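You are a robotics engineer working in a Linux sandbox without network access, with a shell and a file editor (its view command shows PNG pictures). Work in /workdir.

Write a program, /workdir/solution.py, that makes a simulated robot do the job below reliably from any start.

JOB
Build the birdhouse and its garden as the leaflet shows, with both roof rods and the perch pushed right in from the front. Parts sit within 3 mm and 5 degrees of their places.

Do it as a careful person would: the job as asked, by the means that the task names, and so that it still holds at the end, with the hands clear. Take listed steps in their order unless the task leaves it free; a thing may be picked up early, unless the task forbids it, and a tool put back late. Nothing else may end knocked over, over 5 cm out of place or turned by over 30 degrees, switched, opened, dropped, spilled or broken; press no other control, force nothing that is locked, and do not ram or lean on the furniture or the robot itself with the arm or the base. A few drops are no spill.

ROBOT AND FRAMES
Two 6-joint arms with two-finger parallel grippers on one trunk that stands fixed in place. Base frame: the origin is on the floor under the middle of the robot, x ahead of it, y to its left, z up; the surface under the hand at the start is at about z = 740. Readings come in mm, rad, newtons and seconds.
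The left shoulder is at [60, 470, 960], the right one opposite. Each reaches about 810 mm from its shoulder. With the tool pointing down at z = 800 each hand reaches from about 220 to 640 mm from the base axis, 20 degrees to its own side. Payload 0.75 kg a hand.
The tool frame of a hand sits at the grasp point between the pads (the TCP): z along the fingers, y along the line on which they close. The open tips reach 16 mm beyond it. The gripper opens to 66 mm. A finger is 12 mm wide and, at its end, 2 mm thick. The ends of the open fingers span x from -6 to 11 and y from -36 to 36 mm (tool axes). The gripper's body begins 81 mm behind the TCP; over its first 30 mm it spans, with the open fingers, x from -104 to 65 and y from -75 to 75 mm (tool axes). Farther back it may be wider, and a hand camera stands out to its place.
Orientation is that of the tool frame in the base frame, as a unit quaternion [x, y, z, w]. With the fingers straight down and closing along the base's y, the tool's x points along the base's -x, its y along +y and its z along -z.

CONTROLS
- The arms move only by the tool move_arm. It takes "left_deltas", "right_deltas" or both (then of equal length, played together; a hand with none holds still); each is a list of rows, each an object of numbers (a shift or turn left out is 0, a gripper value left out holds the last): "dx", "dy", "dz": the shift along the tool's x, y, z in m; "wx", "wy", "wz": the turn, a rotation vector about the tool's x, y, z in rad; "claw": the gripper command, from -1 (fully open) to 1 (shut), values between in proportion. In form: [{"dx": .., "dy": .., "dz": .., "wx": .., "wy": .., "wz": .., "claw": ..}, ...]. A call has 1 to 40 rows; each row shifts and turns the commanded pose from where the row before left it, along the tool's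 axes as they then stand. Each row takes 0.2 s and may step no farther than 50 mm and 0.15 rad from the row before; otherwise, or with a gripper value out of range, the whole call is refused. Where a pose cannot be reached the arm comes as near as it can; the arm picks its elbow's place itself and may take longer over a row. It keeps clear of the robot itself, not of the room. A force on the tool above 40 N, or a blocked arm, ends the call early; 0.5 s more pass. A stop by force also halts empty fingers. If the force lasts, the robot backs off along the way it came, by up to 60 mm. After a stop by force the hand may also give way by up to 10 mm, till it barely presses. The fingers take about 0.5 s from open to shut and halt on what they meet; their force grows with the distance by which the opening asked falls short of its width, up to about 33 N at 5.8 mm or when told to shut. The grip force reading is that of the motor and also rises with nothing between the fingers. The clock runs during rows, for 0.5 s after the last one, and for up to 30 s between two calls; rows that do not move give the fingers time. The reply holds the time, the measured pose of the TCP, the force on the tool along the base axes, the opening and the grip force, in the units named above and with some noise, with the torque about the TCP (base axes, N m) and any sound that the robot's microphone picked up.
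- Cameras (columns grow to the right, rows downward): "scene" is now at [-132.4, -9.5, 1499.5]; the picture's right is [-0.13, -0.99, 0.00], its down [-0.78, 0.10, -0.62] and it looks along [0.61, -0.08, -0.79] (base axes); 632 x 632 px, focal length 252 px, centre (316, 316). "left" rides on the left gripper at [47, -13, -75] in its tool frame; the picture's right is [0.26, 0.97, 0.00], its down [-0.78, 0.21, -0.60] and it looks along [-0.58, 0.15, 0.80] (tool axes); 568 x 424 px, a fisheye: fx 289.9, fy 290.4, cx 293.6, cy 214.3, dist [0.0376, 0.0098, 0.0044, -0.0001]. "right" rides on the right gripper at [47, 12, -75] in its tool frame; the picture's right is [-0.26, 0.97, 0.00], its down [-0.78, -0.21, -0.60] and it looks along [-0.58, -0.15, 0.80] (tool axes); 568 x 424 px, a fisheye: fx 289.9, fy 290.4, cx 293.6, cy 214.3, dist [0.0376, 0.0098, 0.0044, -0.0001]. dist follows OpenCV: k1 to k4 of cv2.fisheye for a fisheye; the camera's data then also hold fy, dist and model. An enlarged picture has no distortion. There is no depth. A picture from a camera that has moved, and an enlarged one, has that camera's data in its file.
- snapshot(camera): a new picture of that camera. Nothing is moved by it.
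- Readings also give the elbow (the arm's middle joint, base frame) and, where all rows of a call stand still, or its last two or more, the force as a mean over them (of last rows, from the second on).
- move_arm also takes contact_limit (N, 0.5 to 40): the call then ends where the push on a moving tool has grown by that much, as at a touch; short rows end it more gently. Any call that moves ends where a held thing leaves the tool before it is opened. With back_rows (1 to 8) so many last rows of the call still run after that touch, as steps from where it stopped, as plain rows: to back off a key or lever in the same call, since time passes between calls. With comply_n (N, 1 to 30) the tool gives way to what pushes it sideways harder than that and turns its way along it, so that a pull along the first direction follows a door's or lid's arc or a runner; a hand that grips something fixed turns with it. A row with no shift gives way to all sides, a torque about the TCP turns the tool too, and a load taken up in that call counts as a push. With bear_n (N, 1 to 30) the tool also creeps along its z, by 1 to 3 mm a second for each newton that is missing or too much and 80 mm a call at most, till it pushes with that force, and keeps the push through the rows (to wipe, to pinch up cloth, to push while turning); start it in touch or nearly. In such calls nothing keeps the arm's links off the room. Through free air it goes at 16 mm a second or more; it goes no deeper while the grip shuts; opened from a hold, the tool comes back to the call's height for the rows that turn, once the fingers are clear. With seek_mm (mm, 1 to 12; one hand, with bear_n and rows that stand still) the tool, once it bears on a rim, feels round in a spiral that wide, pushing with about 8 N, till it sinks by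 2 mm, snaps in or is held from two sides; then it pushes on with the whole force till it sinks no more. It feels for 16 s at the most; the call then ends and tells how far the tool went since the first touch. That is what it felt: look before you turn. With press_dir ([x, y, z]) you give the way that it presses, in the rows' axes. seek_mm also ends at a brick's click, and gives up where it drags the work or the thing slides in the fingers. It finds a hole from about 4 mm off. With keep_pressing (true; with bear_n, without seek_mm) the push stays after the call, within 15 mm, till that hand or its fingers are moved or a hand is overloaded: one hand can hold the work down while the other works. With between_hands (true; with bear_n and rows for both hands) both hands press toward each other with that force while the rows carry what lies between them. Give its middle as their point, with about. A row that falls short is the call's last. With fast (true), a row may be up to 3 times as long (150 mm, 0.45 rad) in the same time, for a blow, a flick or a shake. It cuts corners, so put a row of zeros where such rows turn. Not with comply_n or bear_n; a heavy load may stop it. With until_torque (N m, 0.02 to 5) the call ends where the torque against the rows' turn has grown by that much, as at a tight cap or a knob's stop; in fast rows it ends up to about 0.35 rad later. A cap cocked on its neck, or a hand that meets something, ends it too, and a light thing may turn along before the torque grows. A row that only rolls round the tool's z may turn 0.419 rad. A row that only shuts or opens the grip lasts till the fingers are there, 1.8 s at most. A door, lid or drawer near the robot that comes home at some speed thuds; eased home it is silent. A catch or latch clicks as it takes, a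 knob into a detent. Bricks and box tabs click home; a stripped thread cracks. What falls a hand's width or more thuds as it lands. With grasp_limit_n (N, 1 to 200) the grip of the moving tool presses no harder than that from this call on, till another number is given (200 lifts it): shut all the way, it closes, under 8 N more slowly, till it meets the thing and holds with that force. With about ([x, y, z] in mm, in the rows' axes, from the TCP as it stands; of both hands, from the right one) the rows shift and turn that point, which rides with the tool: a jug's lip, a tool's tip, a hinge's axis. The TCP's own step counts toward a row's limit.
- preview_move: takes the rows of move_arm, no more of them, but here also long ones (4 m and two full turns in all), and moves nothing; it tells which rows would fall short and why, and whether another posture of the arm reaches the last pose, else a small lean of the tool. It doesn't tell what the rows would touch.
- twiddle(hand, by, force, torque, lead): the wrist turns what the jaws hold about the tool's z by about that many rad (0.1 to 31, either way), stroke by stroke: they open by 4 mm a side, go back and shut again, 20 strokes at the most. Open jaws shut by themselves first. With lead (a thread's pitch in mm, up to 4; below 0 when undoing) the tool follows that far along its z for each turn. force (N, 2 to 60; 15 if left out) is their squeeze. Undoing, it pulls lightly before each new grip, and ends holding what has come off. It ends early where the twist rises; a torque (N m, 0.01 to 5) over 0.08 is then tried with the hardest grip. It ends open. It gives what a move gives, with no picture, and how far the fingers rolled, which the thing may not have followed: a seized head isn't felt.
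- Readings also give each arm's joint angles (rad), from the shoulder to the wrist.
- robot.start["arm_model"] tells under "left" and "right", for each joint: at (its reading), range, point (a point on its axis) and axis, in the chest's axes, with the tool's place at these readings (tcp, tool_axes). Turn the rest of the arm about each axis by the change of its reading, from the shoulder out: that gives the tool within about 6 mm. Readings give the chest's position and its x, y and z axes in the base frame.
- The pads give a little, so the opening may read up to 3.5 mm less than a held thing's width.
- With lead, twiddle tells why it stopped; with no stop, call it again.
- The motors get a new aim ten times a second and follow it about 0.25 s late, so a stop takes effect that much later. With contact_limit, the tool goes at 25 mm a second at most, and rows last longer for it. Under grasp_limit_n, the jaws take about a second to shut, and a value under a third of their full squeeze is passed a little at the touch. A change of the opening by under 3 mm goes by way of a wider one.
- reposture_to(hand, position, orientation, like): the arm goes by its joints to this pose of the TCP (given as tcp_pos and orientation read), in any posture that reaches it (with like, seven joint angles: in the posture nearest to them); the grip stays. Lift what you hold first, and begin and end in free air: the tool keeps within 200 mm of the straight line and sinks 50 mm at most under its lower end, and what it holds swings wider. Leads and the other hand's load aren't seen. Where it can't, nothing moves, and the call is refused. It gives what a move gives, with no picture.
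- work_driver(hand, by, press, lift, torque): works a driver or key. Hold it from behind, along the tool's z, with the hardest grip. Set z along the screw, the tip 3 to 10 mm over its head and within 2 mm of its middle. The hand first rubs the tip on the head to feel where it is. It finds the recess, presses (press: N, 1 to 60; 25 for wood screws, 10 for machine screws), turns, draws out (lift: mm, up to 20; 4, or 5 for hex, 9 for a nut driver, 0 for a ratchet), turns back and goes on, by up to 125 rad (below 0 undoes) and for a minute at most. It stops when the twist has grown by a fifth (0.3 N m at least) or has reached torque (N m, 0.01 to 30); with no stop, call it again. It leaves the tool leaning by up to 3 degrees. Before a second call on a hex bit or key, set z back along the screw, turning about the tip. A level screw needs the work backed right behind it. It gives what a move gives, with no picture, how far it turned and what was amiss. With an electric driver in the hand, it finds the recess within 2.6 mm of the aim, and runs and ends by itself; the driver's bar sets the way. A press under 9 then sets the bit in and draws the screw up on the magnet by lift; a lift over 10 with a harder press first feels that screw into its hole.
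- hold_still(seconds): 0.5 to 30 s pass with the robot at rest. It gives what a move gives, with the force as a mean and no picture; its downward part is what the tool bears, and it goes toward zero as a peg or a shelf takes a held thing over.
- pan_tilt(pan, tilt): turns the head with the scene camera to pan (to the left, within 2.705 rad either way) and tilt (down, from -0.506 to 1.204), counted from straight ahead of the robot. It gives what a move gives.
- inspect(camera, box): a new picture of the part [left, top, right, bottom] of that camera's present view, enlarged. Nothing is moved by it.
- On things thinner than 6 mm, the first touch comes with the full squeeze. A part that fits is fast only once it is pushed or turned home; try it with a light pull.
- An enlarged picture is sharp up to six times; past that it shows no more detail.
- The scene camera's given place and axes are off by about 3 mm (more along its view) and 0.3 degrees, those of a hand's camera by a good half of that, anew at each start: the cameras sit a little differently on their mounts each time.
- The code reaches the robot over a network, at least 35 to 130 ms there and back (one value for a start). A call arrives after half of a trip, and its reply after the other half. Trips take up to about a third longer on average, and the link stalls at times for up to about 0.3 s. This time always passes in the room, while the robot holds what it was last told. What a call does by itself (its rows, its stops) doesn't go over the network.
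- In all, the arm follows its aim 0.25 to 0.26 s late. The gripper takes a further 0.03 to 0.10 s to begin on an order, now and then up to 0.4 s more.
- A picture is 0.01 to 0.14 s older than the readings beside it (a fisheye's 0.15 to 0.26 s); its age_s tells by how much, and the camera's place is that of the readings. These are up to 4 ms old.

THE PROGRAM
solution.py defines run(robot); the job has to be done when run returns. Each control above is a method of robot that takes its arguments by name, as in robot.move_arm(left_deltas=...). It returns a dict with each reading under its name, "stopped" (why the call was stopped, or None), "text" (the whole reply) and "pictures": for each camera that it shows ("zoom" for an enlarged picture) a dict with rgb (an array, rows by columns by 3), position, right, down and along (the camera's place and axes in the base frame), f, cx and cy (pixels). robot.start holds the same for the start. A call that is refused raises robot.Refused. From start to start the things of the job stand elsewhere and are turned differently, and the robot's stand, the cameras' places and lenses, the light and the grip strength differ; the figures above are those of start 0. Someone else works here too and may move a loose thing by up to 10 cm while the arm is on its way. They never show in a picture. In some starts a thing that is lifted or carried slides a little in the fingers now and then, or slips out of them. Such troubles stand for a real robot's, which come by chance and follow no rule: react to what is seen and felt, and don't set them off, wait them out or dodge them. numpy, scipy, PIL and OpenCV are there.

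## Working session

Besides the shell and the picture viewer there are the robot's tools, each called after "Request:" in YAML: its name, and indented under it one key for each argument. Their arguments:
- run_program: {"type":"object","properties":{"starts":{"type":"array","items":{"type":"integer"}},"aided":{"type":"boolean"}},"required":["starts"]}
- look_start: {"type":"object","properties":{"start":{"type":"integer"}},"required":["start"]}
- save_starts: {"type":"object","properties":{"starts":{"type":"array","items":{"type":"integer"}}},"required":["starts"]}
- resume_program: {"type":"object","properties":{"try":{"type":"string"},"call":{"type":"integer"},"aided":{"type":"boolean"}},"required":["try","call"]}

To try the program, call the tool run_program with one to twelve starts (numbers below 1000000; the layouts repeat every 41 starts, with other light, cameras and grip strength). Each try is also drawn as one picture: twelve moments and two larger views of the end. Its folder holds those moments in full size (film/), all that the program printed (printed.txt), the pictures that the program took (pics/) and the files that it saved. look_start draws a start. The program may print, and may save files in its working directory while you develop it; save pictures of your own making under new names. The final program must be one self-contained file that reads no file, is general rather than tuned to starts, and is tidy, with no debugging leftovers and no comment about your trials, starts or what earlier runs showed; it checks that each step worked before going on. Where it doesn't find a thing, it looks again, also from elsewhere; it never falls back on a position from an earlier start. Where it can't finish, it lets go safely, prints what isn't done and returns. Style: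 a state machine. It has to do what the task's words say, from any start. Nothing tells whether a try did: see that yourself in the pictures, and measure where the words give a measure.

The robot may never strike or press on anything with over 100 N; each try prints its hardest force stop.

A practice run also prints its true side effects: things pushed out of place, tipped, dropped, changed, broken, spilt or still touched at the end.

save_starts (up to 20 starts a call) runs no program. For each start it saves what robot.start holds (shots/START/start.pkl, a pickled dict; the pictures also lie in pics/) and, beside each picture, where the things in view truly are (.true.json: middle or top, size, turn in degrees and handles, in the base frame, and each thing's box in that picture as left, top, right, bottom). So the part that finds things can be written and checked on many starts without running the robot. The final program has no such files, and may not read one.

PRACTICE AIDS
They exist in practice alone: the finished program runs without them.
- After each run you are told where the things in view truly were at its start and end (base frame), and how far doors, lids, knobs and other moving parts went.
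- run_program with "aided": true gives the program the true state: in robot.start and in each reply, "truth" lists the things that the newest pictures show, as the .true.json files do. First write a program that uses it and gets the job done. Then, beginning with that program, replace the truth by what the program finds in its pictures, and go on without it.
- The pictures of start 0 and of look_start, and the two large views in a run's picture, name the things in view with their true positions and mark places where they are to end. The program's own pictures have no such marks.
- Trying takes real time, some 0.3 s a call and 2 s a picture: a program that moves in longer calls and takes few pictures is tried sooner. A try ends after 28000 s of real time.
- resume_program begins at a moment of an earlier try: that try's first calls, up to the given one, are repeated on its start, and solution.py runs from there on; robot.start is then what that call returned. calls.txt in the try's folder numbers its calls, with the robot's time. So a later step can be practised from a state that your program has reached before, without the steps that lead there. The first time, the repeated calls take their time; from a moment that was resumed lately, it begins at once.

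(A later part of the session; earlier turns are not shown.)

```bash
cd /workdir && sed -n 1,330p src/f_plan.py
```

```text
# ---------------------------------------------------------------- keeping clear

def side_points(shape):
    """A grid of points on each side face of a shape."""
    share = np.linspace(0, 1, 7)[:, None, None]
    a, b, c, d = np.moveaxis(shape.quads, 1, 0)
    low, high = a + share * (b - a), d + share * (c - d)
    return np.unique((low + share[:, None] * (high - low)).reshape(-1, 3).round(1), axis=0)


PROBES = {SHAPES["finger"]: side_points(SHAPES["finger"])}


def probes(shape):
    """Points that stand for a shape's surface in tests of clearance."""
    if shape not in PROBES:
        PROBES[shape] = np.vstack([shape.outline_points(np.clip(shape.radius / 11, 4, 20)), shape.skin()[0][::2]])
    return PROBES[shape]


def clearance(shape, frames, obstacles, table=True):
    """For each pose of a shape, its distance from the obstacles and the table; 25 mm at most."""
    result = np.full(len(frames), 25.0)
    middles = place_of(frames, shape.middle)
    low = middles[:, 2] < TABLE_Z + shape.radius + 25
    if table and low.any():
        result[low] = np.minimum(carry(frames[low], probes(shape))[..., 2].min(1) - TABLE_Z, 25)
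    for body in obstacles:
        back = inverse(body.pose)
        beyond = np.abs(carry(back, middles) - body.shape.middle) - (body.shape.high - body.shape.low) / 2
        near = norm(np.maximum(beyond, 0)) < shape.radius + 20
        if near.any():
            distances = body.shape.distance(carry(back @ frames[near], probes(shape)))
            result[near] = np.minimum(result[near], distances.min(1))
    return result


def hand_room(tools, gaps, things, touched=None):
    """The room to spare around palm and fingers in each tool pose; the fingers may meet the touched thing."""
    others = [thing for thing in things if thing is not touched]
    fingers = [clearance(SHAPES["finger"], tools @ frame, others) for frame in finger_frames(gaps)]
    return np.minimum.reduce([clearance(SHAPES["palm"], tools, things) - 4, *fingers])


def arm_room(arm, joints, things):
    """The room to spare around forearm and wrist, and what the robot, going by its readings, keeps to its body."""
    _, fore, wrist, _ = arm.frames(joints)
    own = [thing for thing in things if thing.name == "deck"]
    return np.minimum.reduce([clearance(SHAPES["forearm"], fore, things) - 10, clearance(SHAPES["wrist"], wrist, things) - 8,
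                              clearance(SHAPES["palm"], arm.shoulder @ link_frames(joints)[3], own, False) - 7])


def room(world, arm, joints, more=()):
    """The room to spare around a whole arm and its load in each posture."""
    own = [arm.held, *arm.limbs, *arm.fingers]
    things, tools = [body for body in [*world.known(), *world.links, *more] if body not in own], arm.tool(joints)
    spare = np.minimum(arm_room(arm, joints, things), hand_room(tools, arm.gap, things))
    return spare if arm.held is None else np.minimum(spare, clearance(arm.held.shape, tools @ arm.held.local, things))


def tightness(spare):
    return np.where(spare < 0.3, np.inf, 2.5 * np.maximum(1 - spare / 6, 0) ** 2)


def strain(joints):
    """How awkward each posture of sequences (.. x n x 6) is for fine work; infinite where it can't be reached."""
    margin, bend = np.minimum(joints - JOINT_LOW, JOINT_HIGH - joints), np.abs(joints[..., 4])
    cost = (6 * np.maximum(0.25 - margin, 0).sum(-1) + 2 * np.maximum(1.0 - joints[..., 2], 0)
            + 6 * np.maximum(0.4 - bend, 0))
    leap = np.abs(np.diff(joints, axis=-2, prepend=joints[..., :1, :])).max(-1)
    return np.where((margin < 0.03).any(-1) | (bend < 0.15) | (leap > 1.2), np.inf, cost)


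def easiest(arm, poses):
    """For sequences of tool poses (m x n), the joints and the worst strain with the better bend of the wrist."""
    joints = np.stack([arm.solve(poses, flip, 0) for flip in (1, -1)])
    costs = strain(joints).max(-1) + np.array([[0], [0.7]])
    better = np.argmin(costs, 0), np.arange(len(poses))
    return joints[better], costs[better]


def displaced(joints, offset):
    """The posture with the hand shifted by about this offset."""
    frame = link_frames(joints)[3]
    wrist = place_of(frame, -HAND * Z)
    moved = wrist + offset
    moved[:2] *= min(1, np.sqrt(max(max(norm(wrist), 590) ** 2 - moved[2] ** 2, 1)) / norm(moved[:2]))
    result = joints_for(pose(moved - wrist) @ frame, np.sign(joints[4]))
    if np.abs(result - joints)[3:].max() > 1 or not within_limits(result):
        result[3:] = joints[3:]
    return np.clip(result, JOINT_LOW, JOINT_HIGH) if offset.any() else joints


def way_up(world, arm, joints):
    """The steep direction in which the hand leaves a posture with the most room."""
    ways = [Z] + [Z + lean * turn(Z, angle)[:3, 0] for lean in (0.4, 1) for angle in np.arange(8) * np.pi / 4]
    postures = np.array([displaced(joints, way * height) for way in ways for height in (15, 35, 60, 90)])
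    return ways[np.argmax(np.minimum(room(world, arm, postures), 13).reshape(len(ways), -1).sum(1))]


def route(world, arm, goal):
    """Corners in joint space that take an arm and its load to the goal posture clear of everything."""
    ends = np.array([arm.joints, goal])
    spare_at_ends, places = room(world, arm, ends), link_frames(ends)[3][:, :3, 3]
    leave, arrive = way_up(world, arm, arm.joints), way_up(world, arm, goal)
    options = []
    for first, second in ((0, 0), (40, 40), (90, 40), (40, 90), (110, 110), (170, 110), (110, 170), (190, 190), (270, 270)):
        corners = np.array([arm.joints, displaced(arm.joints, leave * first / 2), displaced(arm.joints, leave * first),
                            displaced(goal, arrive * second), displaced(goal, arrive * second / 2), goal])
        path = np.vstack([np.linspace(a, b, int(np.abs((b - a) * (40, 40, 40, 16, 20, 10)).max()) + 2)[1:]
                          for a, b in zip(corners, corners[1:])])
        away = norm(link_frames(path)[3][:, None, :3, 3] - places)
        wanted = np.minimum((spare_at_ends - 1.5 + 0.1 * np.maximum(away - 30, 0)).min(1), 14)
        shortfall = (wanted - room(world, arm, path)).max()
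        if shortfall <= 0:
            return corners[1:]
        options.append((shortfall, corners[1:]))
    shortfall, corners = min(options, key=lambda option: option[0])
    log("  route short by", shortfall, spare_at_ends)  #DBG
    if shortfall > 9:
        raise Setback(f"the {arm.side} arm has no clear way")
    return corners


def vantage(world, arm, target, distance, azimuth, elevation, roll=0.0, more=()):
    """The posture that has a hand's camera look at a point from about this far and this direction."""
    changes = np.array(list(itertools.product(np.arange(-3, 4) * 0.3, np.arange(-2, 4) * 0.2, np.arange(-3, 4) * 0.4,
                                              (0, 0.25, 0.6))))
    around, up = azimuth + changes[:, 0], np.clip(elevation + changes[:, 1], 0.15, 1.5)
    out = np.c_[np.cos(around) * np.cos(up), np.sin(around) * np.cos(up), np.sin(up)]
    eyes = pose(target + out * distance * (1 + changes[:, 3:]), axes(-out, -Z)) @ turn(Z, roll + changes[:, 2])
    tools = eyes @ inverse(pose(arm.camera.local[:3, 3], axes((-0.3, 0.08 * arm.sign, 0.95), X)))
    joints = arm.solve(tools, 1, 1)
    costs = strain(joints[:, None])[:, 0] + (changes ** 2 * (2, 4, 1, 4)).sum(1)
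    for index in np.array_split(np.argsort(costs)[:min(np.isfinite(costs).sum(), 300)], 15):
        clear = room(world, arm, joints[index], more) >= 14 if len(index) else np.zeros(0, bool)
        if clear.any():
            return joints[index[np.argmax(clear)]]
    raise Setback(f"the {arm.side} hand cannot get a view")


# ---------------------------------------------------------------- grips and seats

HALF_TURN = turn(Z, np.array([0, np.pi]))
ACROSS = turn(Z, np.pi / 2)
ALL_ROUND = np.arange(24) * 15 * DEG
STANDOFF, LIFT, HOVER = 50.0, 28.0, 18.0


def tip_reach(tilt):
    """How far the fingertips reach beyond the pads' middle in a direction at this tilt from their own."""
    return 6.3 * abs(np.cos(tilt * DEG)) + 5.5 * abs(np.sin(tilt * DEG))


def board_grips(spots, opening=18, step=7.5):
    """Grips on a board's faces from rows of (x, z, least tilt, most tilt, best tilt, cost)."""
    return [(shift(x, 0, z) @ turn(Y, np.pi + tilt * DEG), cost + ((tilt - best) / 45) ** 2, 6, opening)
            for x, z, least, most, best, cost in spots for tilt in np.arange(least, most + 1, step)]


def round_grips(frame, spots, sink, spare):
    """Grips across a turned part from rows of (place on its axis, width, least, most and best tilt, cost).

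    The fingertips reach no more than `sink` beyond the axis.
    """
    return [(frame @ shift(min(sink - tip_reach(90 - tilt), 0), 0, z) @ turn(Y, tilt * DEG),
             cost + ((tilt - best) / 45) ** 2, width, width + spare)
            for z, width, least, most, best, cost in spots for tilt in range(least, most + 1, 15)]


def pinch_grips(frame, width, opening, sink, cost, tilts=range(-45, 46, 15)):
    """Grips from above the frame that close along its y and reach so far under its origin."""
    return [(frame @ shift(z=tip_reach(tilt) - sink) @ turn(Y, np.pi + tilt * DEG), cost + (tilt / 40) ** 2, width, opening)
            for tilt in tilts]


def flat_grips(spots):
    """Grips on the edges of a board that lies flat, from rows of (x, z, angle of the pinch from x, width, opening)."""
    return [grip for x, z, angle, width, opening in spots for side in ((1, -1) if x else (1,))
            for grip in pinch_grips(shift(side * x, 3, z) @ turn(Y, side * angle) @ pose(rotation=np.c_[Z, X, Y]),
                                    width, opening, 4.8, 3, range(-30, 31, 15))]


def both_sides(grips):
    return [(twin @ frame, *rest) for frame, *rest in grips for twin in HALF_TURN]


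class Kind:
    """How things of one shape are handled.

    A grip is given as the pads' pose on the thing, its cost, the width there and the fingers' opening for it.
    The twins are the turns that leave the thing the same; the noses are the points that go in first.
    The spare grips serve only to pass the thing to the other hand.
    """

    def __init__(self, twins, noses, grips, spare_grips=()):
        pads, self.costs, self.widths, self.openings = (np.repeat(column, 2, 0) for column in zip(*grips, *spare_grips))
        pads[1::2] = pads[1::2] @ HALF_TURN[1]
        self.grips, self.twins, self.noses = twins @ (pads @ pose(-PAD))[:, None], twins, noses
        self.spare = np.arange(len(pads)) >= 2 * len(grips)


def floor_grips():
    """Pinches between a slot and the floor's edge."""
    bars = [bar for side in (-1, 1) for bar in [(shift(70.075 * side, HOUSE_Y - 5) @ ACROSS, 29.85, 0),
                                                (shift(48 * side, -100.575), 8.85, 0.5), (shift(28 * side, 92.575), 24.85, 1)]]
    return [grip for frame, width, cost in bars for grip in pinch_grips(frame, width, width + 4.4, 5.8, cost)]


GABLE_SPOTS = [(0, 115, 0, 60, 0, 0), (36, 92, -30, 75, 20, 2)]
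GABLE_SIDES = [(44, 50, 45, 120, 75, 0.5)]
GABLE_TABS = [(-28, 0, -8), (28, 0, -8)]
LUG_PINCH = (42.1, 115.2, PITCH, 20, 28)
TULIP = Kind(turn(Z, ALL_ROUND), [(0, 0, -8)], round_grips(np.eye(4), [(37, 22, 90, 180, 165, 0)], 8, 14),
             round_grips(np.eye(4), [(15, 8, 90, 105, 90, 0.5), (-5, 8, 0, 75, 30, 0.5)], 4, 12))
KINDS = {SHAPES[name]: kind for name, kind in {
    "floor": Kind(HALF_TURN[:1], [], floor_grips()),
    "plain gable": Kind(HALF_TURN, GABLE_TABS, board_grips(GABLE_SPOTS),
                        board_grips(GABLE_SIDES, step=15) + flat_grips([LUG_PINCH])),
    "entrance gable": Kind(HALF_TURN[:1], GABLE_TABS, both_sides(board_grips(GABLE_SPOTS, 24)), both_sides(
        board_grips(GABLE_SIDES, step=15) + flat_grips([LUG_PINCH, (34.9, 80, 0, 40.2, 52)]))),
    "wall": Kind(HALF_TURN, [(-20, 0, -8), (20, 0, -8)],
                 board_grips([(0, 81, 0, 60, 0, 0), (12, 82, -45, 45, 0, 0.3), (22, 83, -45, 45, 0, 0.8)]),
                 board_grips([(34, 72, 15, 60, 45, 0.3), (33, 40, 45, 120, 90, 0.3)], step=15)
                 + flat_grips([(24.9, 60, 0, 37.2, 45), (0, 78.8, np.pi / 2, 24.5, 33)])),
    "ridge": Kind(HALF_TURN, [(-47, 0, 0), (47, 0, 0)], board_grips([(0, 29, 0, 60, 0, 0), (13, 36, -60, 60, 0, 0.7)]),
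                  board_grips([(48, 32, 15, 135, 75, 0.3), (25, 12, 135, 225, 180, 0.5)], step=15)
                  + flat_grips([(30, 26, np.pi / 2, 52, 62), (58, 4, 0, 14.1, 18.8)])),
    "roof": Kind(np.concatenate([HALF_TURN, HALF_TURN @ turn(X, np.pi)]), [(-47, 0, 0), (47, 0, 0)],
                 board_grips([(53.5 + tip_reach(90 - tilt), z, tilt, tilt, 70, z / 60)
                              for z in (0, 12, 24, 34) for tilt in np.arange(30, 91, 7.5)]),
                 board_grips([(15, 30, -45, 45, 0, 0.3)], step=15) + flat_grips([(57.65, 0, 0, 14.7, 19.4)])),
    "rod": Kind(turn(Y, ALL_ROUND), [(0, 128, 0)], round_grips(LYING, [(-10, 14, 15, 90, 45, 0)], 5, 9),
                round_grips(LYING, [(50, 6, 60, 120, 90, 0.5)], 3.5, 12)),
    "perch": Kind(turn(Y, ALL_ROUND), [(0, 16, 0)],
                  round_grips(LYING, [(-32, 13, 15, 75, 45, 0.2), (-19, 13, 30, 90, 45, 0)], 3.5, 9),
                  round_grips(LYING, [(9, 8, 90, 135, 105, 0.5)], 3.5, 9) + pinch_grips(shift(y=-12), 56, 66, 3.5, 1, [0])),
    "fence": Kind(HALF_TURN, [(-14, 0, -8), (14, 0, -8)],
                  board_grips([(0, 23, 0, 60, 0, 0), (8, 24, -60, 60, 0, 0.3), (23, 24, -45, 75, 15, 1.2)])
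                  + pinch_grips(shift(z=21) @ ACROSS, 60, 66, 7, 0.7, range(0, 61, 15)),
                  board_grips([(23, 8, 105, 150, 120, 0.5)], step=15) + flat_grips([(0, 14, 0, 60, 66), (8, 14.75, np.pi / 2, 46.5, 56)])),
    "pink tulip": TULIP,
    "yellow tulip": TULIP,
}.items()}


Miss = namedtuple("Miss", "out aside turned")


class Seat:
    """A place for a part on a base, and the way out of it.

    The gates tell how far out along that way the part meets a narrow opening.
    A swerve is a sideways shift that the way takes on between two such depths.
    """

    def __init__(self, name, shape, base, local, gates, out=Z, swerve=(0 * Z, (0, 1))):
        self.name, self.shape, self.base, self.local = name, shape, base, local
        self.gates, self.out, self.swerve, self.hover = gates, out, swerve, max(gates[0] + HOVER, swerve[1][1] + 6)
        self.part, self.done = None, False

    @property
    def way(self):
        return self.base.pose[:3, :3] @ self.out

    def pose_at(self, depth):
        aside = np.multiply.outer(np.interp(depth, self.swerve[1], (0, 1)), self.swerve[0])
        return self.base.pose @ pose(np.multiply.outer(depth, self.out) + aside) @ self.local

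    def stages(self, grips):
        """For each grip the tool's poses when hovering, half way in, home and drawn back."""
        poses = self.pose_at([self.hover, self.hover / 2, 0]) @ grips[..., None, :, :]
        return np.concatenate([poses, poses[..., -1:, :, :] @ shift(z=-STANDOFF)], -3)

    def miss(self, frame, points=None):
        """How far a part's noses, or these points, are out along the way and aside of it, and how far it is turned."""
        points = points or KINDS[self.shape].noses
        places = carry(frame, points)
        out = (places - carry(self.pose_at(0), points)) @ self.way
        aside = norm(np.cross(places - carry(self.pose_at(out.mean()), points), self.way))
        turned_by = step_of(inverse(self.pose_at(0)) @ frame)[3:] * (1 - self.shape.axis)
        return Miss(out.max(), aside.max(), norm(turned_by))

    def holds(self, frame, millimetres, degrees):
        out, aside, turned_by = self.miss(frame, [self.shape.middle])
        return np.hypot(out, aside) < millimetres and turned_by < degrees * DEG


def leaflet_steps(floor):
    """The seats that each step of the leaflet fills."""
    def seat(name, shape, *more):
        return Seat(name, SHAPES[shape], floor, *more)

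    sides = (("left", -1), ("right", 1))
    return [
        [seat("back gable", "plain gable", shift(y=BACK_Y), [8.5])],
        [seat("front gable", "entrance gable", shift(y=FRONT_Y), [8.5])],
        [seat(name + " wall", "wall", shift(52 * side, HOUSE_Y) @ ACROSS, [126.5, 8.5], Z, (-9 * side * X, (11.5, 120)))
         for name, side in sides],
        [seat("ridge", "ridge", shift(0, HOUSE_Y, 107.7) @ ACROSS, [27, 14.6, 12.3])],
        [seat(name + " roof panel", "roof", shift(y=HOUSE_Y) @ slope(side) @ pose(3 * Z, np.c_[Y, Z, X]), [20],
              slope(side)[:3, 2]) for name, side in sides],
        [seat(name + " rod", "rod", shift(y=HOUSE_Y - 65) @ slope(side) @ shift(z=EYE_HEIGHT), [113, 19], -Y,
              (6 * slope(side)[:3, 2], (116, 140))) for name, side in sides],
        [seat("perch", "perch", shift(0, FRONT_Y - 9, 44), [16], -Y)],
        [seat(name + " fence", "fence", shift(48 * side, -93), [8.5]) for name, side in sides]
        + [seat(name, name, shift(60 * side, -58), [8]) for name, side in (("pink tulip", -1), ("yellow tulip", 1))],
    ]


# ---------------------------------------------------------------- planning

Transfer = namedtuple("Transfer", "cost arm part seat grip width opening flip passes_on", defaults=[False])
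HANDOVER_COST = 3.0
MEETINGS = pose((370, 0, 1040), Rotation.from_quat(RANDOM.normal(size=(1500, 4))).as_matrix())


def pick_stages(tools):
    """The tool's poses around grips: standing off, half way, gripping and lifted."""
    return np.stack([tools @ shift(z=-STANDOFF), tools @ shift(z=-STANDOFF / 2), tools, shift(z=LIFT) @ tools], -3)


def rate(arm, stages, gaps, things, touched=None):
    """Costs and wrist bends for the stages (grips x twins x 4) of picking or placing; one gap for each grip."""
    poses, gaps = stages.reshape(-1, 4, 4, 4), np.repeat(gaps, stages.shape[1])
    joints, costs = easiest(arm, poses)
    spare = np.where(np.isfinite(costs), 25.0, 0)
    for stage in (2, 0, 1, 3):
        live = spare > 0
        if live.any():
```

```bash
cd /workdir && sed -n 330,600p src/f_plan.py
```

```text
        if live.any():
            spare[live] = np.minimum.reduce([spare[live], arm_room(arm, joints[live, stage], things),
                                             hand_room(poses[live, stage], gaps[live], things, touched)])
    return (costs + tightness(spare)).reshape(stages.shape[:2]), np.sign(joints[:, 0, 4]).reshape(stages.shape[:2])


def rate_picks(arm, part, things, failures=()):
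    """Costs and wrist bends for picking a part with each grip and twin; grips like failed ones cost more."""
    kind = KINDS[part.shape]
    costs, flips = rate(arm, pick_stages(part.pose @ kind.grips), kind.openings, things, part)
    for failed in failures:
        if failed.arm is arm and failed.part is part:
            costs += np.exp(-norm(step_of(inverse(failed.grip) @ kind.grips) / np.repeat([20, 0.3], 3)))
    return costs + kind.costs[:, None], flips


def rate_placing(arm, seat, things):
    """For each grip the cost of bringing a part into the seat with it."""
    kind = KINDS[seat.shape]
    costs = np.full(len(kind.costs), np.inf)
    costs[~kind.spare] = rate(arm, seat.stages(kind.grips[~kind.spare]), kind.widths[~kind.spare] + 5, things)[0].min(1)
    return costs


def transfer(cost, arm, part, seat, index, flip):
    kind = KINDS[part.shape]
    return Transfer(cost, arm, part, seat, kind.grips[index], kind.widths[index[0]], kind.openings[index[0]], flip)


def best_few(costs, count):
    """The indices of the least finite costs, best first."""
    return [np.unravel_index(index, costs.shape) for index in np.argsort(costs, None)[:min(count, np.isfinite(costs).sum())]]


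def plan_transfer(world, arms, part, seat, failures):
    """The cheapest way for one hand to pick a part where it is and bring it into a seat."""
    plans = []
    for arm in arms:
        costs, flips = rate_picks(arm, part, world.obstacles(), failures)
        if np.isfinite(costs).any():
            costs += rate_placing(arm, seat, world.obstacles(part))[:, None]
        plans += [transfer(costs[index], arm, part, seat, index, flips[index]) for index in best_few(costs, 1)]
    return cheapest(plans)


def cheapest(plans):
    return min((plan for plan in plans if plan is not None and np.isfinite(plan.cost)),
               key=lambda plan: plan.cost, default=None)


def plan_placing(world, arm, seat):
    """For the part as it is held, the best of its twins for a seat and the wrist's bend to go with it."""
    twins = KINDS[seat.shape].twins
    stages = seat.stages(twins @ inverse(arm.held.local))
    joints, costs = easiest(arm, stages)
    things, tools = world.obstacles(arm.held), stages.reshape(-1, 4, 4)
    spare = np.minimum(arm_room(arm, joints.reshape(-1, 6), things), hand_room(tools, arm.gap + 3, things))
    costs += tightness(spare.reshape(len(twins), -1).min(1) + 2)
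    return next(((twins[index], np.sign(joints[index][0, 4])) for index in best_few(costs, 1)), None)


def plan_meeting(giver, hold, grip, opening, things):
    """The cost and the two postures in which one hand has a part by this hold and the other by this grip."""
    arms = giver, giver.other
    joints, costs = zip(*[easiest(arm, MEETINGS[:, None] @ tool @ shift(z=[0, -STANDOFF]))
                          for arm, tool in zip(arms, (hold, grip))])
    costs = sum(cost + 0.05 * (posture[:, 0, 3:] ** 2) @ (2, 0, 1) for cost, posture in zip(costs, joints))
    for (index,) in best_few(costs, 10):
        giving, taking = (posture[index] for posture in joints)
        around = things + giver.ghosts(giving[0])[:3]
        spare = [arm_room(giver, giving, things), hand_room(giver.tool(giving), opening, things),
                 arm_room(giver.other, taking, around), hand_room(giver.other.tool(taking), opening, around)]
        if np.min(spare) > 10:
            return costs[index], giving[0], taking[0]
    return np.inf, None, None


def rate_partners(kind, hold, opening):
    """For each grip and twin the cost of taking a part with it from a hand that has it by this hold."""
    tools, gaps = MEETINGS[0] @ kind.grips.reshape(-1, 4, 4), np.repeat(kind.openings, len(kind.twins))
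    spare = np.where(kind.grips[..., :3, 2] @ hold[:3, 2] < 0.75, 25.0, 0).ravel()
    for own, other in ((0, 0), (25, 0), (0, 25)):
        live = spare > 3.6
        giver = hand_at(MEETINGS[0] @ hold @ shift(z=-other), opening)
        spare[live] = np.minimum(spare[live], hand_room(tools[live] @ shift(z=-own), gaps[live], giver))
    return HANDOVER_COST + kind.costs[:, None] + tightness(spare / 2 - 1.5).reshape(len(kind.costs), -1)


@functools.cache
def spare_partners(kind):
    """The costs of passing a part from each spare grip to each grip."""
    return np.array([rate_partners(kind, hold, opening).min(1)
                     for hold, opening in zip(kind.grips[kind.spare, 0], kind.openings[kind.spare])])


def rate_holds(world, arms, part, seat):
    """For each arm and grip the cost of getting a part from there into its seat, maybe by handovers."""
    kind = KINDS[part.shape]
    costs = {arm: rate_placing(arm, seat, world.obstacles(part)) for arm in arms}
    for arm in 2 * arms:
        costs[arm][kind.spare] = (spare_partners(kind) + costs[arm.other]).min(1)
    return costs


def plan_handover(world, giving, holds):
    """The other hand's transfer of a part that it takes over, and the posture in which it is held out to it."""
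    part, taker = giving.part, giving.arm.other
    kind = KINDS[part.shape]
    costs = rate_partners(kind, giving.grip, giving.opening) + holds[taker][:, None]
    for index in best_few(costs, 12):
        taking = transfer(costs[index], taker, part, giving.seat, index, 1)
        cost, held_out, posture = plan_meeting(giving.arm, giving.grip, taking.grip, taking.opening, world.obstacles(part))
        if cost < 2:
            return taking._replace(flip=np.sign(posture[4]), passes_on=kind.spare[index[0]]), held_out
    return None, None


def plan_relay(world, arms, part, seat, failures):
    """The cheapest pick of a part that goes to its seat by way of the other hand."""
    holds, plans = rate_holds(world, arms, part, seat), []
    for arm in arms:
        costs, flips = rate_picks(arm, part, world.obstacles(), failures)
        costs[costs > costs.min(1, keepdims=True)] = np.inf
        spare = KINDS[part.shape].spare[:, None]
        for index in best_few(np.where(spare, costs + holds[arm][:, None], np.inf), 3) + best_few(np.where(spare, np.inf, costs), 8):
            pick = transfer(costs[index], arm, part, seat, index, flips[index])
            taking = plan_handover(world, pick, holds)[0]
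            if taking is not None:
                plans.append(pick._replace(cost=pick.cost + taking.cost, passes_on=True))
    return cheapest(plans)


def plan_parking(world, arms, tulip, failures):
    """A transfer of a tulip to a free hole of the garden holder."""
    holder = world["garden holder"]
    holes = [shift(0, y, 15) for y in (25, 75)]
    taken = [thing.local[1, 3] for thing in world.group(holder) if thing is not holder]
    return cheapest(plan_transfer(world, arms, tulip, Seat("garden holder", tulip.shape, holder, hole, [8]), failures)
                    for hole in holes if all(abs(y - hole[1, 3]) > 20 for y in taken))


def plan_push(world, arms, part):
    """A stroke of the shut fingertips that slides a part to where it can be picked."""
    shape, middle, things, plans = part.shape, part.middle, world.obstacles(part), []
    points = carry(part.pose, probes(shape))
    pinches = np.array([frame for frame, *_ in pinch_grips(pose(), 0, 0, -1.5, 0)])
    leans = turn(Z, ALL_ROUND[::2, None]) @ pinches @ pose(-PAD)
    for way in turn(Z, ALL_ROUND)[:, :3, 0]:
        strokes = np.outer(np.arange(10, 130, 10), way)
        free = (clearance(shape, pose(strokes + 3 * Z) @ part.pose, things, False) > 0) & world.over_table(middle + strokes, 50)
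        in_line = points[np.abs(np.cross(points - middle, way)[:, 2]) < 9]
        behind = middle + way * (((in_line - middle) @ way).min() - 10)
        tools = shift(*behind[:2], points[:, 2].min()) @ leans
        for arm, stroke in itertools.product(arms, strokes[np.minimum.accumulate(free)][2::4]):
            stages = np.stack([tools @ shift(z=-STANDOFF), tools, pose(stroke / 2) @ tools, pose(stroke) @ tools], -3)
            costs, flips = rate(arm, stages, np.full(len(tools), 2), things + [part], part)
            for index in best_few(costs, 1):
                moved = Body(part.name, shape, None, pose(stroke) @ part.pose)
                cost = costs[index] + 2 * rate_picks(arm, moved, things + [moved])[0].min() + norm(stroke) / 100
                plans.append(Transfer(cost, arm, part, stroke + 5 * way, inverse(part.pose) @ tools[index], -10, 2, flips[index]))
    return cheapest(plans)


def plan_setting_down(world, arm):
    """The posture that has the held part lowest on a free place of the table."""
    shape = arm.held.shape
    spots = RANDOM.uniform((world.near_edge + 90, -400, 0), (world.far_edge - 90, 480, 0), (len(MEETINGS), 3))
    frames = pose(spots, MEETINGS[:, :3, :3]) @ pose(-shape.middle)
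    frames = shift(z=TABLE_Z + 2 - carry(frames, probes(shape))[..., 2].min(1)) @ frames
    joints, costs = easiest(arm, frames[:, None] @ inverse(arm.held.local) @ shift(z=[0, -STANDOFF]))
    costs += place_of(frames, shape.middle)[:, 2] / 10 - clearance(shape, frames, world.obstacles(arm.held), False) / 2
    costs[room(world, arm, joints[:, 0]) < 1] = np.inf
    if not np.isfinite(costs).any():
        raise Setback(f"there is no place to set the {arm.held.name} down")
    return joints[np.argmin(costs), 0]


def site_costs(world, arms, work, sites):
    """For each (part, seat) of the work in turn, its cost with the floor at each of the sites."""
    floor, rows = world["floor"], []
    house = [Body(thing.name, thing.shape, None, thing.pose) for thing in world.group(floor)
             if all(thing is not part for part, _ in work)]
    gone = world.group(floor)
    for part, seat in work:
        kind, best = KINDS[part.shape], np.full(len(sites), np.inf)
        gone.append(part)
        stages = seat.stages(kind.grips.reshape(-1, 4, 4))
        fits = tightness(hand_room(stages[:, 2], np.repeat(kind.widths, len(kind.twins)) + 5, house))
        stages = inverse(floor.pose) @ stages[:, [0, 2]]
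        for arm in arms:
            picks = rate_picks(arm, part, world.obstacles(*gone))[0].min(1) if part.known else kind.costs
            picks = np.where(kind.spare, np.inf, np.minimum(picks, kind.costs + HANDOVER_COST + 1))
            costs = np.repeat(picks, len(kind.twins)) + fits
            order = np.argsort(costs)[:min(np.isfinite(costs).sum(), 120)]
            for index in order[::len(order) // 40 + 1]:
                open_sites = best > costs[index]
                strains = easiest(arm, sites[open_sites, None] @ stages[index])[1]
                best[open_sites] = np.minimum(best[open_sites], strains + costs[index])
        rows.append(best)
        house.append(Body(part.name, part.shape, None, seat.pose_at(0)))
    return np.array(rows)


def floor_room(sites, things):
    """For each pose of the floor, how far its outline keeps from the things, seen from above."""
    spare = np.full(sites.shape[:-2], 60.0)
    for thing in things:
        points = carry(thing.pose, thing.shape.edge_points)
        points = points[np.unique(np.round(points[:, :2] / 10), axis=0, return_index=True)[1]]
        near = norm(sites[..., :2, 3] - thing.middle[:2]) < thing.shape.radius + SHAPES["floor"].radius + 40
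        beyond = np.abs(carry(inverse(sites[near]), points)[..., :2]) - SHAPES["floor"].high[:2]
        spare[near] = np.minimum(spare[near], beyond.max(-1).min(-1))
    return spare


def plan_drag(world, arms, work):
    """The floor's way to the site that suits the coming work best, and the loose tulips that are in that way."""
    floor = world["floor"]
    start = floor.pose[:3, 3]
    xs, ys = (middle + 20 * np.arange(min((low - middle) // 20, 0), max((high - middle) // 20, 0) + 1)
              for middle, low, high in ((start[0], 320, 640), (start[1], -200, 200)))
    sites = shift(xs[:, None, None], ys[:, None], start[2]) @ turn(Z, heading(floor.pose) + ALL_ROUND)
    here = (np.argmin(np.abs(xs - start[0])), np.argmin(np.abs(ys - start[1])), 0)
    others = [thing for thing in world.known() if floor not in thing.chain()]
    tulips = [thing for thing in others if KINDS.get(thing.shape) is TULIP and thing.parent is None]
    spare = np.minimum(floor_room(sites, [thing for thing in others if thing not in tulips]),
                       carry(sites, floor.shape.corners)[..., 0].min(-1) - world.near_edge + 15)
    crowded = sum((floor_room(sites, [tulip]) < 22 for tulip in tulips), np.zeros(spare.shape))
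    toll = np.where(spare < min(5, spare[here] - 2), np.inf, np.maximum(18 - spare, 0) ** 2 / 200 + 0.2 * crowded)
    moves = np.indices((3, 3, 3)).reshape(3, -1).T - 1
    efforts = 0.12 * norm(moves * (1, 1, 1.6))
    effort = np.full(spare.shape, np.inf)
    effort[here] = 0
    for _ in range(50):
        padded = np.pad(effort, ((1, 1), (1, 1), (0, 0)), constant_values=np.inf)
        arrivals = np.array([np.roll(padded, move, (0, 1, 2))[1:-1, 1:-1] + cost for move, cost in zip(moves, efforts)])
        effort = np.minimum(effort, arrivals.min(0) + toll)
    nodes = np.argwhere(np.isfinite(effort) & ((sites[..., 0, 3] < 570) | (effort == 0)))
    index = tuple(nodes.T)
    costs = np.minimum(site_costs(world, arms, work, sites[index]), 12)
    excess = costs - costs.min(1, keepdims=True)
    turned_away = 2.5 * (1 - sites[index][:, 0, 1])
    scores = (np.maximum.accumulate(excess).mean(0) + excess.sum(0) + excess[0] + turned_away
              + effort[index] + (effort[index] > 0) * (1.5 + crowded[index] + 2 * toll[index]))
    path = [tuple(nodes[np.argmin(scores)])]
    log("site", sites[path[0]][:2, 3], heading(sites[path[0]]) / DEG, "score", scores.min(), "now", scores[effort[index] == 0], costs[:, np.argmin(scores)].round(1))  #DBG
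    arrivals[len(moves) // 2] = np.inf
    while path[0] != here and len(path) < 60:
        path.insert(0, tuple((path[0] - moves[np.argmin(arrivals[(slice(None), *path[0])])]) % spare.shape))
    way = sites[tuple(np.transpose(path))]
    return way[1:], [tulip for tulip in tulips if floor_room(way[1:], [tulip]).min(initial=60) < 22]


def plan_leg(world, arms, way, failures):
    """The pinch between a slot and the floor's edge that gets farthest along the floor's way, and how far."""
    floor, plans = world["floor"], []
    kind, house = KINDS[floor.shape], world.group(floor)
    for arm, flip in itertools.product(arms, (1, -1)):
        picks = rate_picks(arm, floor, world.obstacles(), failures)[0][:, 0]
        for index in np.nonzero(np.isfinite(picks))[0]:
            tools = np.concatenate([floor.pose[None], way]) @ kind.grips[index, 0]
            joints = arm.solve(np.stack([tools, tools @ shift(z=-STANDOFF)]), flip, 0)
            things = world.obstacles(*house)
            spare = np.minimum(arm_room(arm, joints[0], things), hand_room(tools, kind.openings[index], things))
            costs = np.maximum.accumulate(strain(joints).max(0) + tightness(spare))[1:]
            count = np.isfinite(costs).sum()
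            if count:
                cost = picks[index] + costs[count - 1] + (count < len(way)) * 2 + len(way) - count
                plans.append(transfer(cost, arm, floor, way[:count], (index, 0), flip))
    return cheapest(plans)
```

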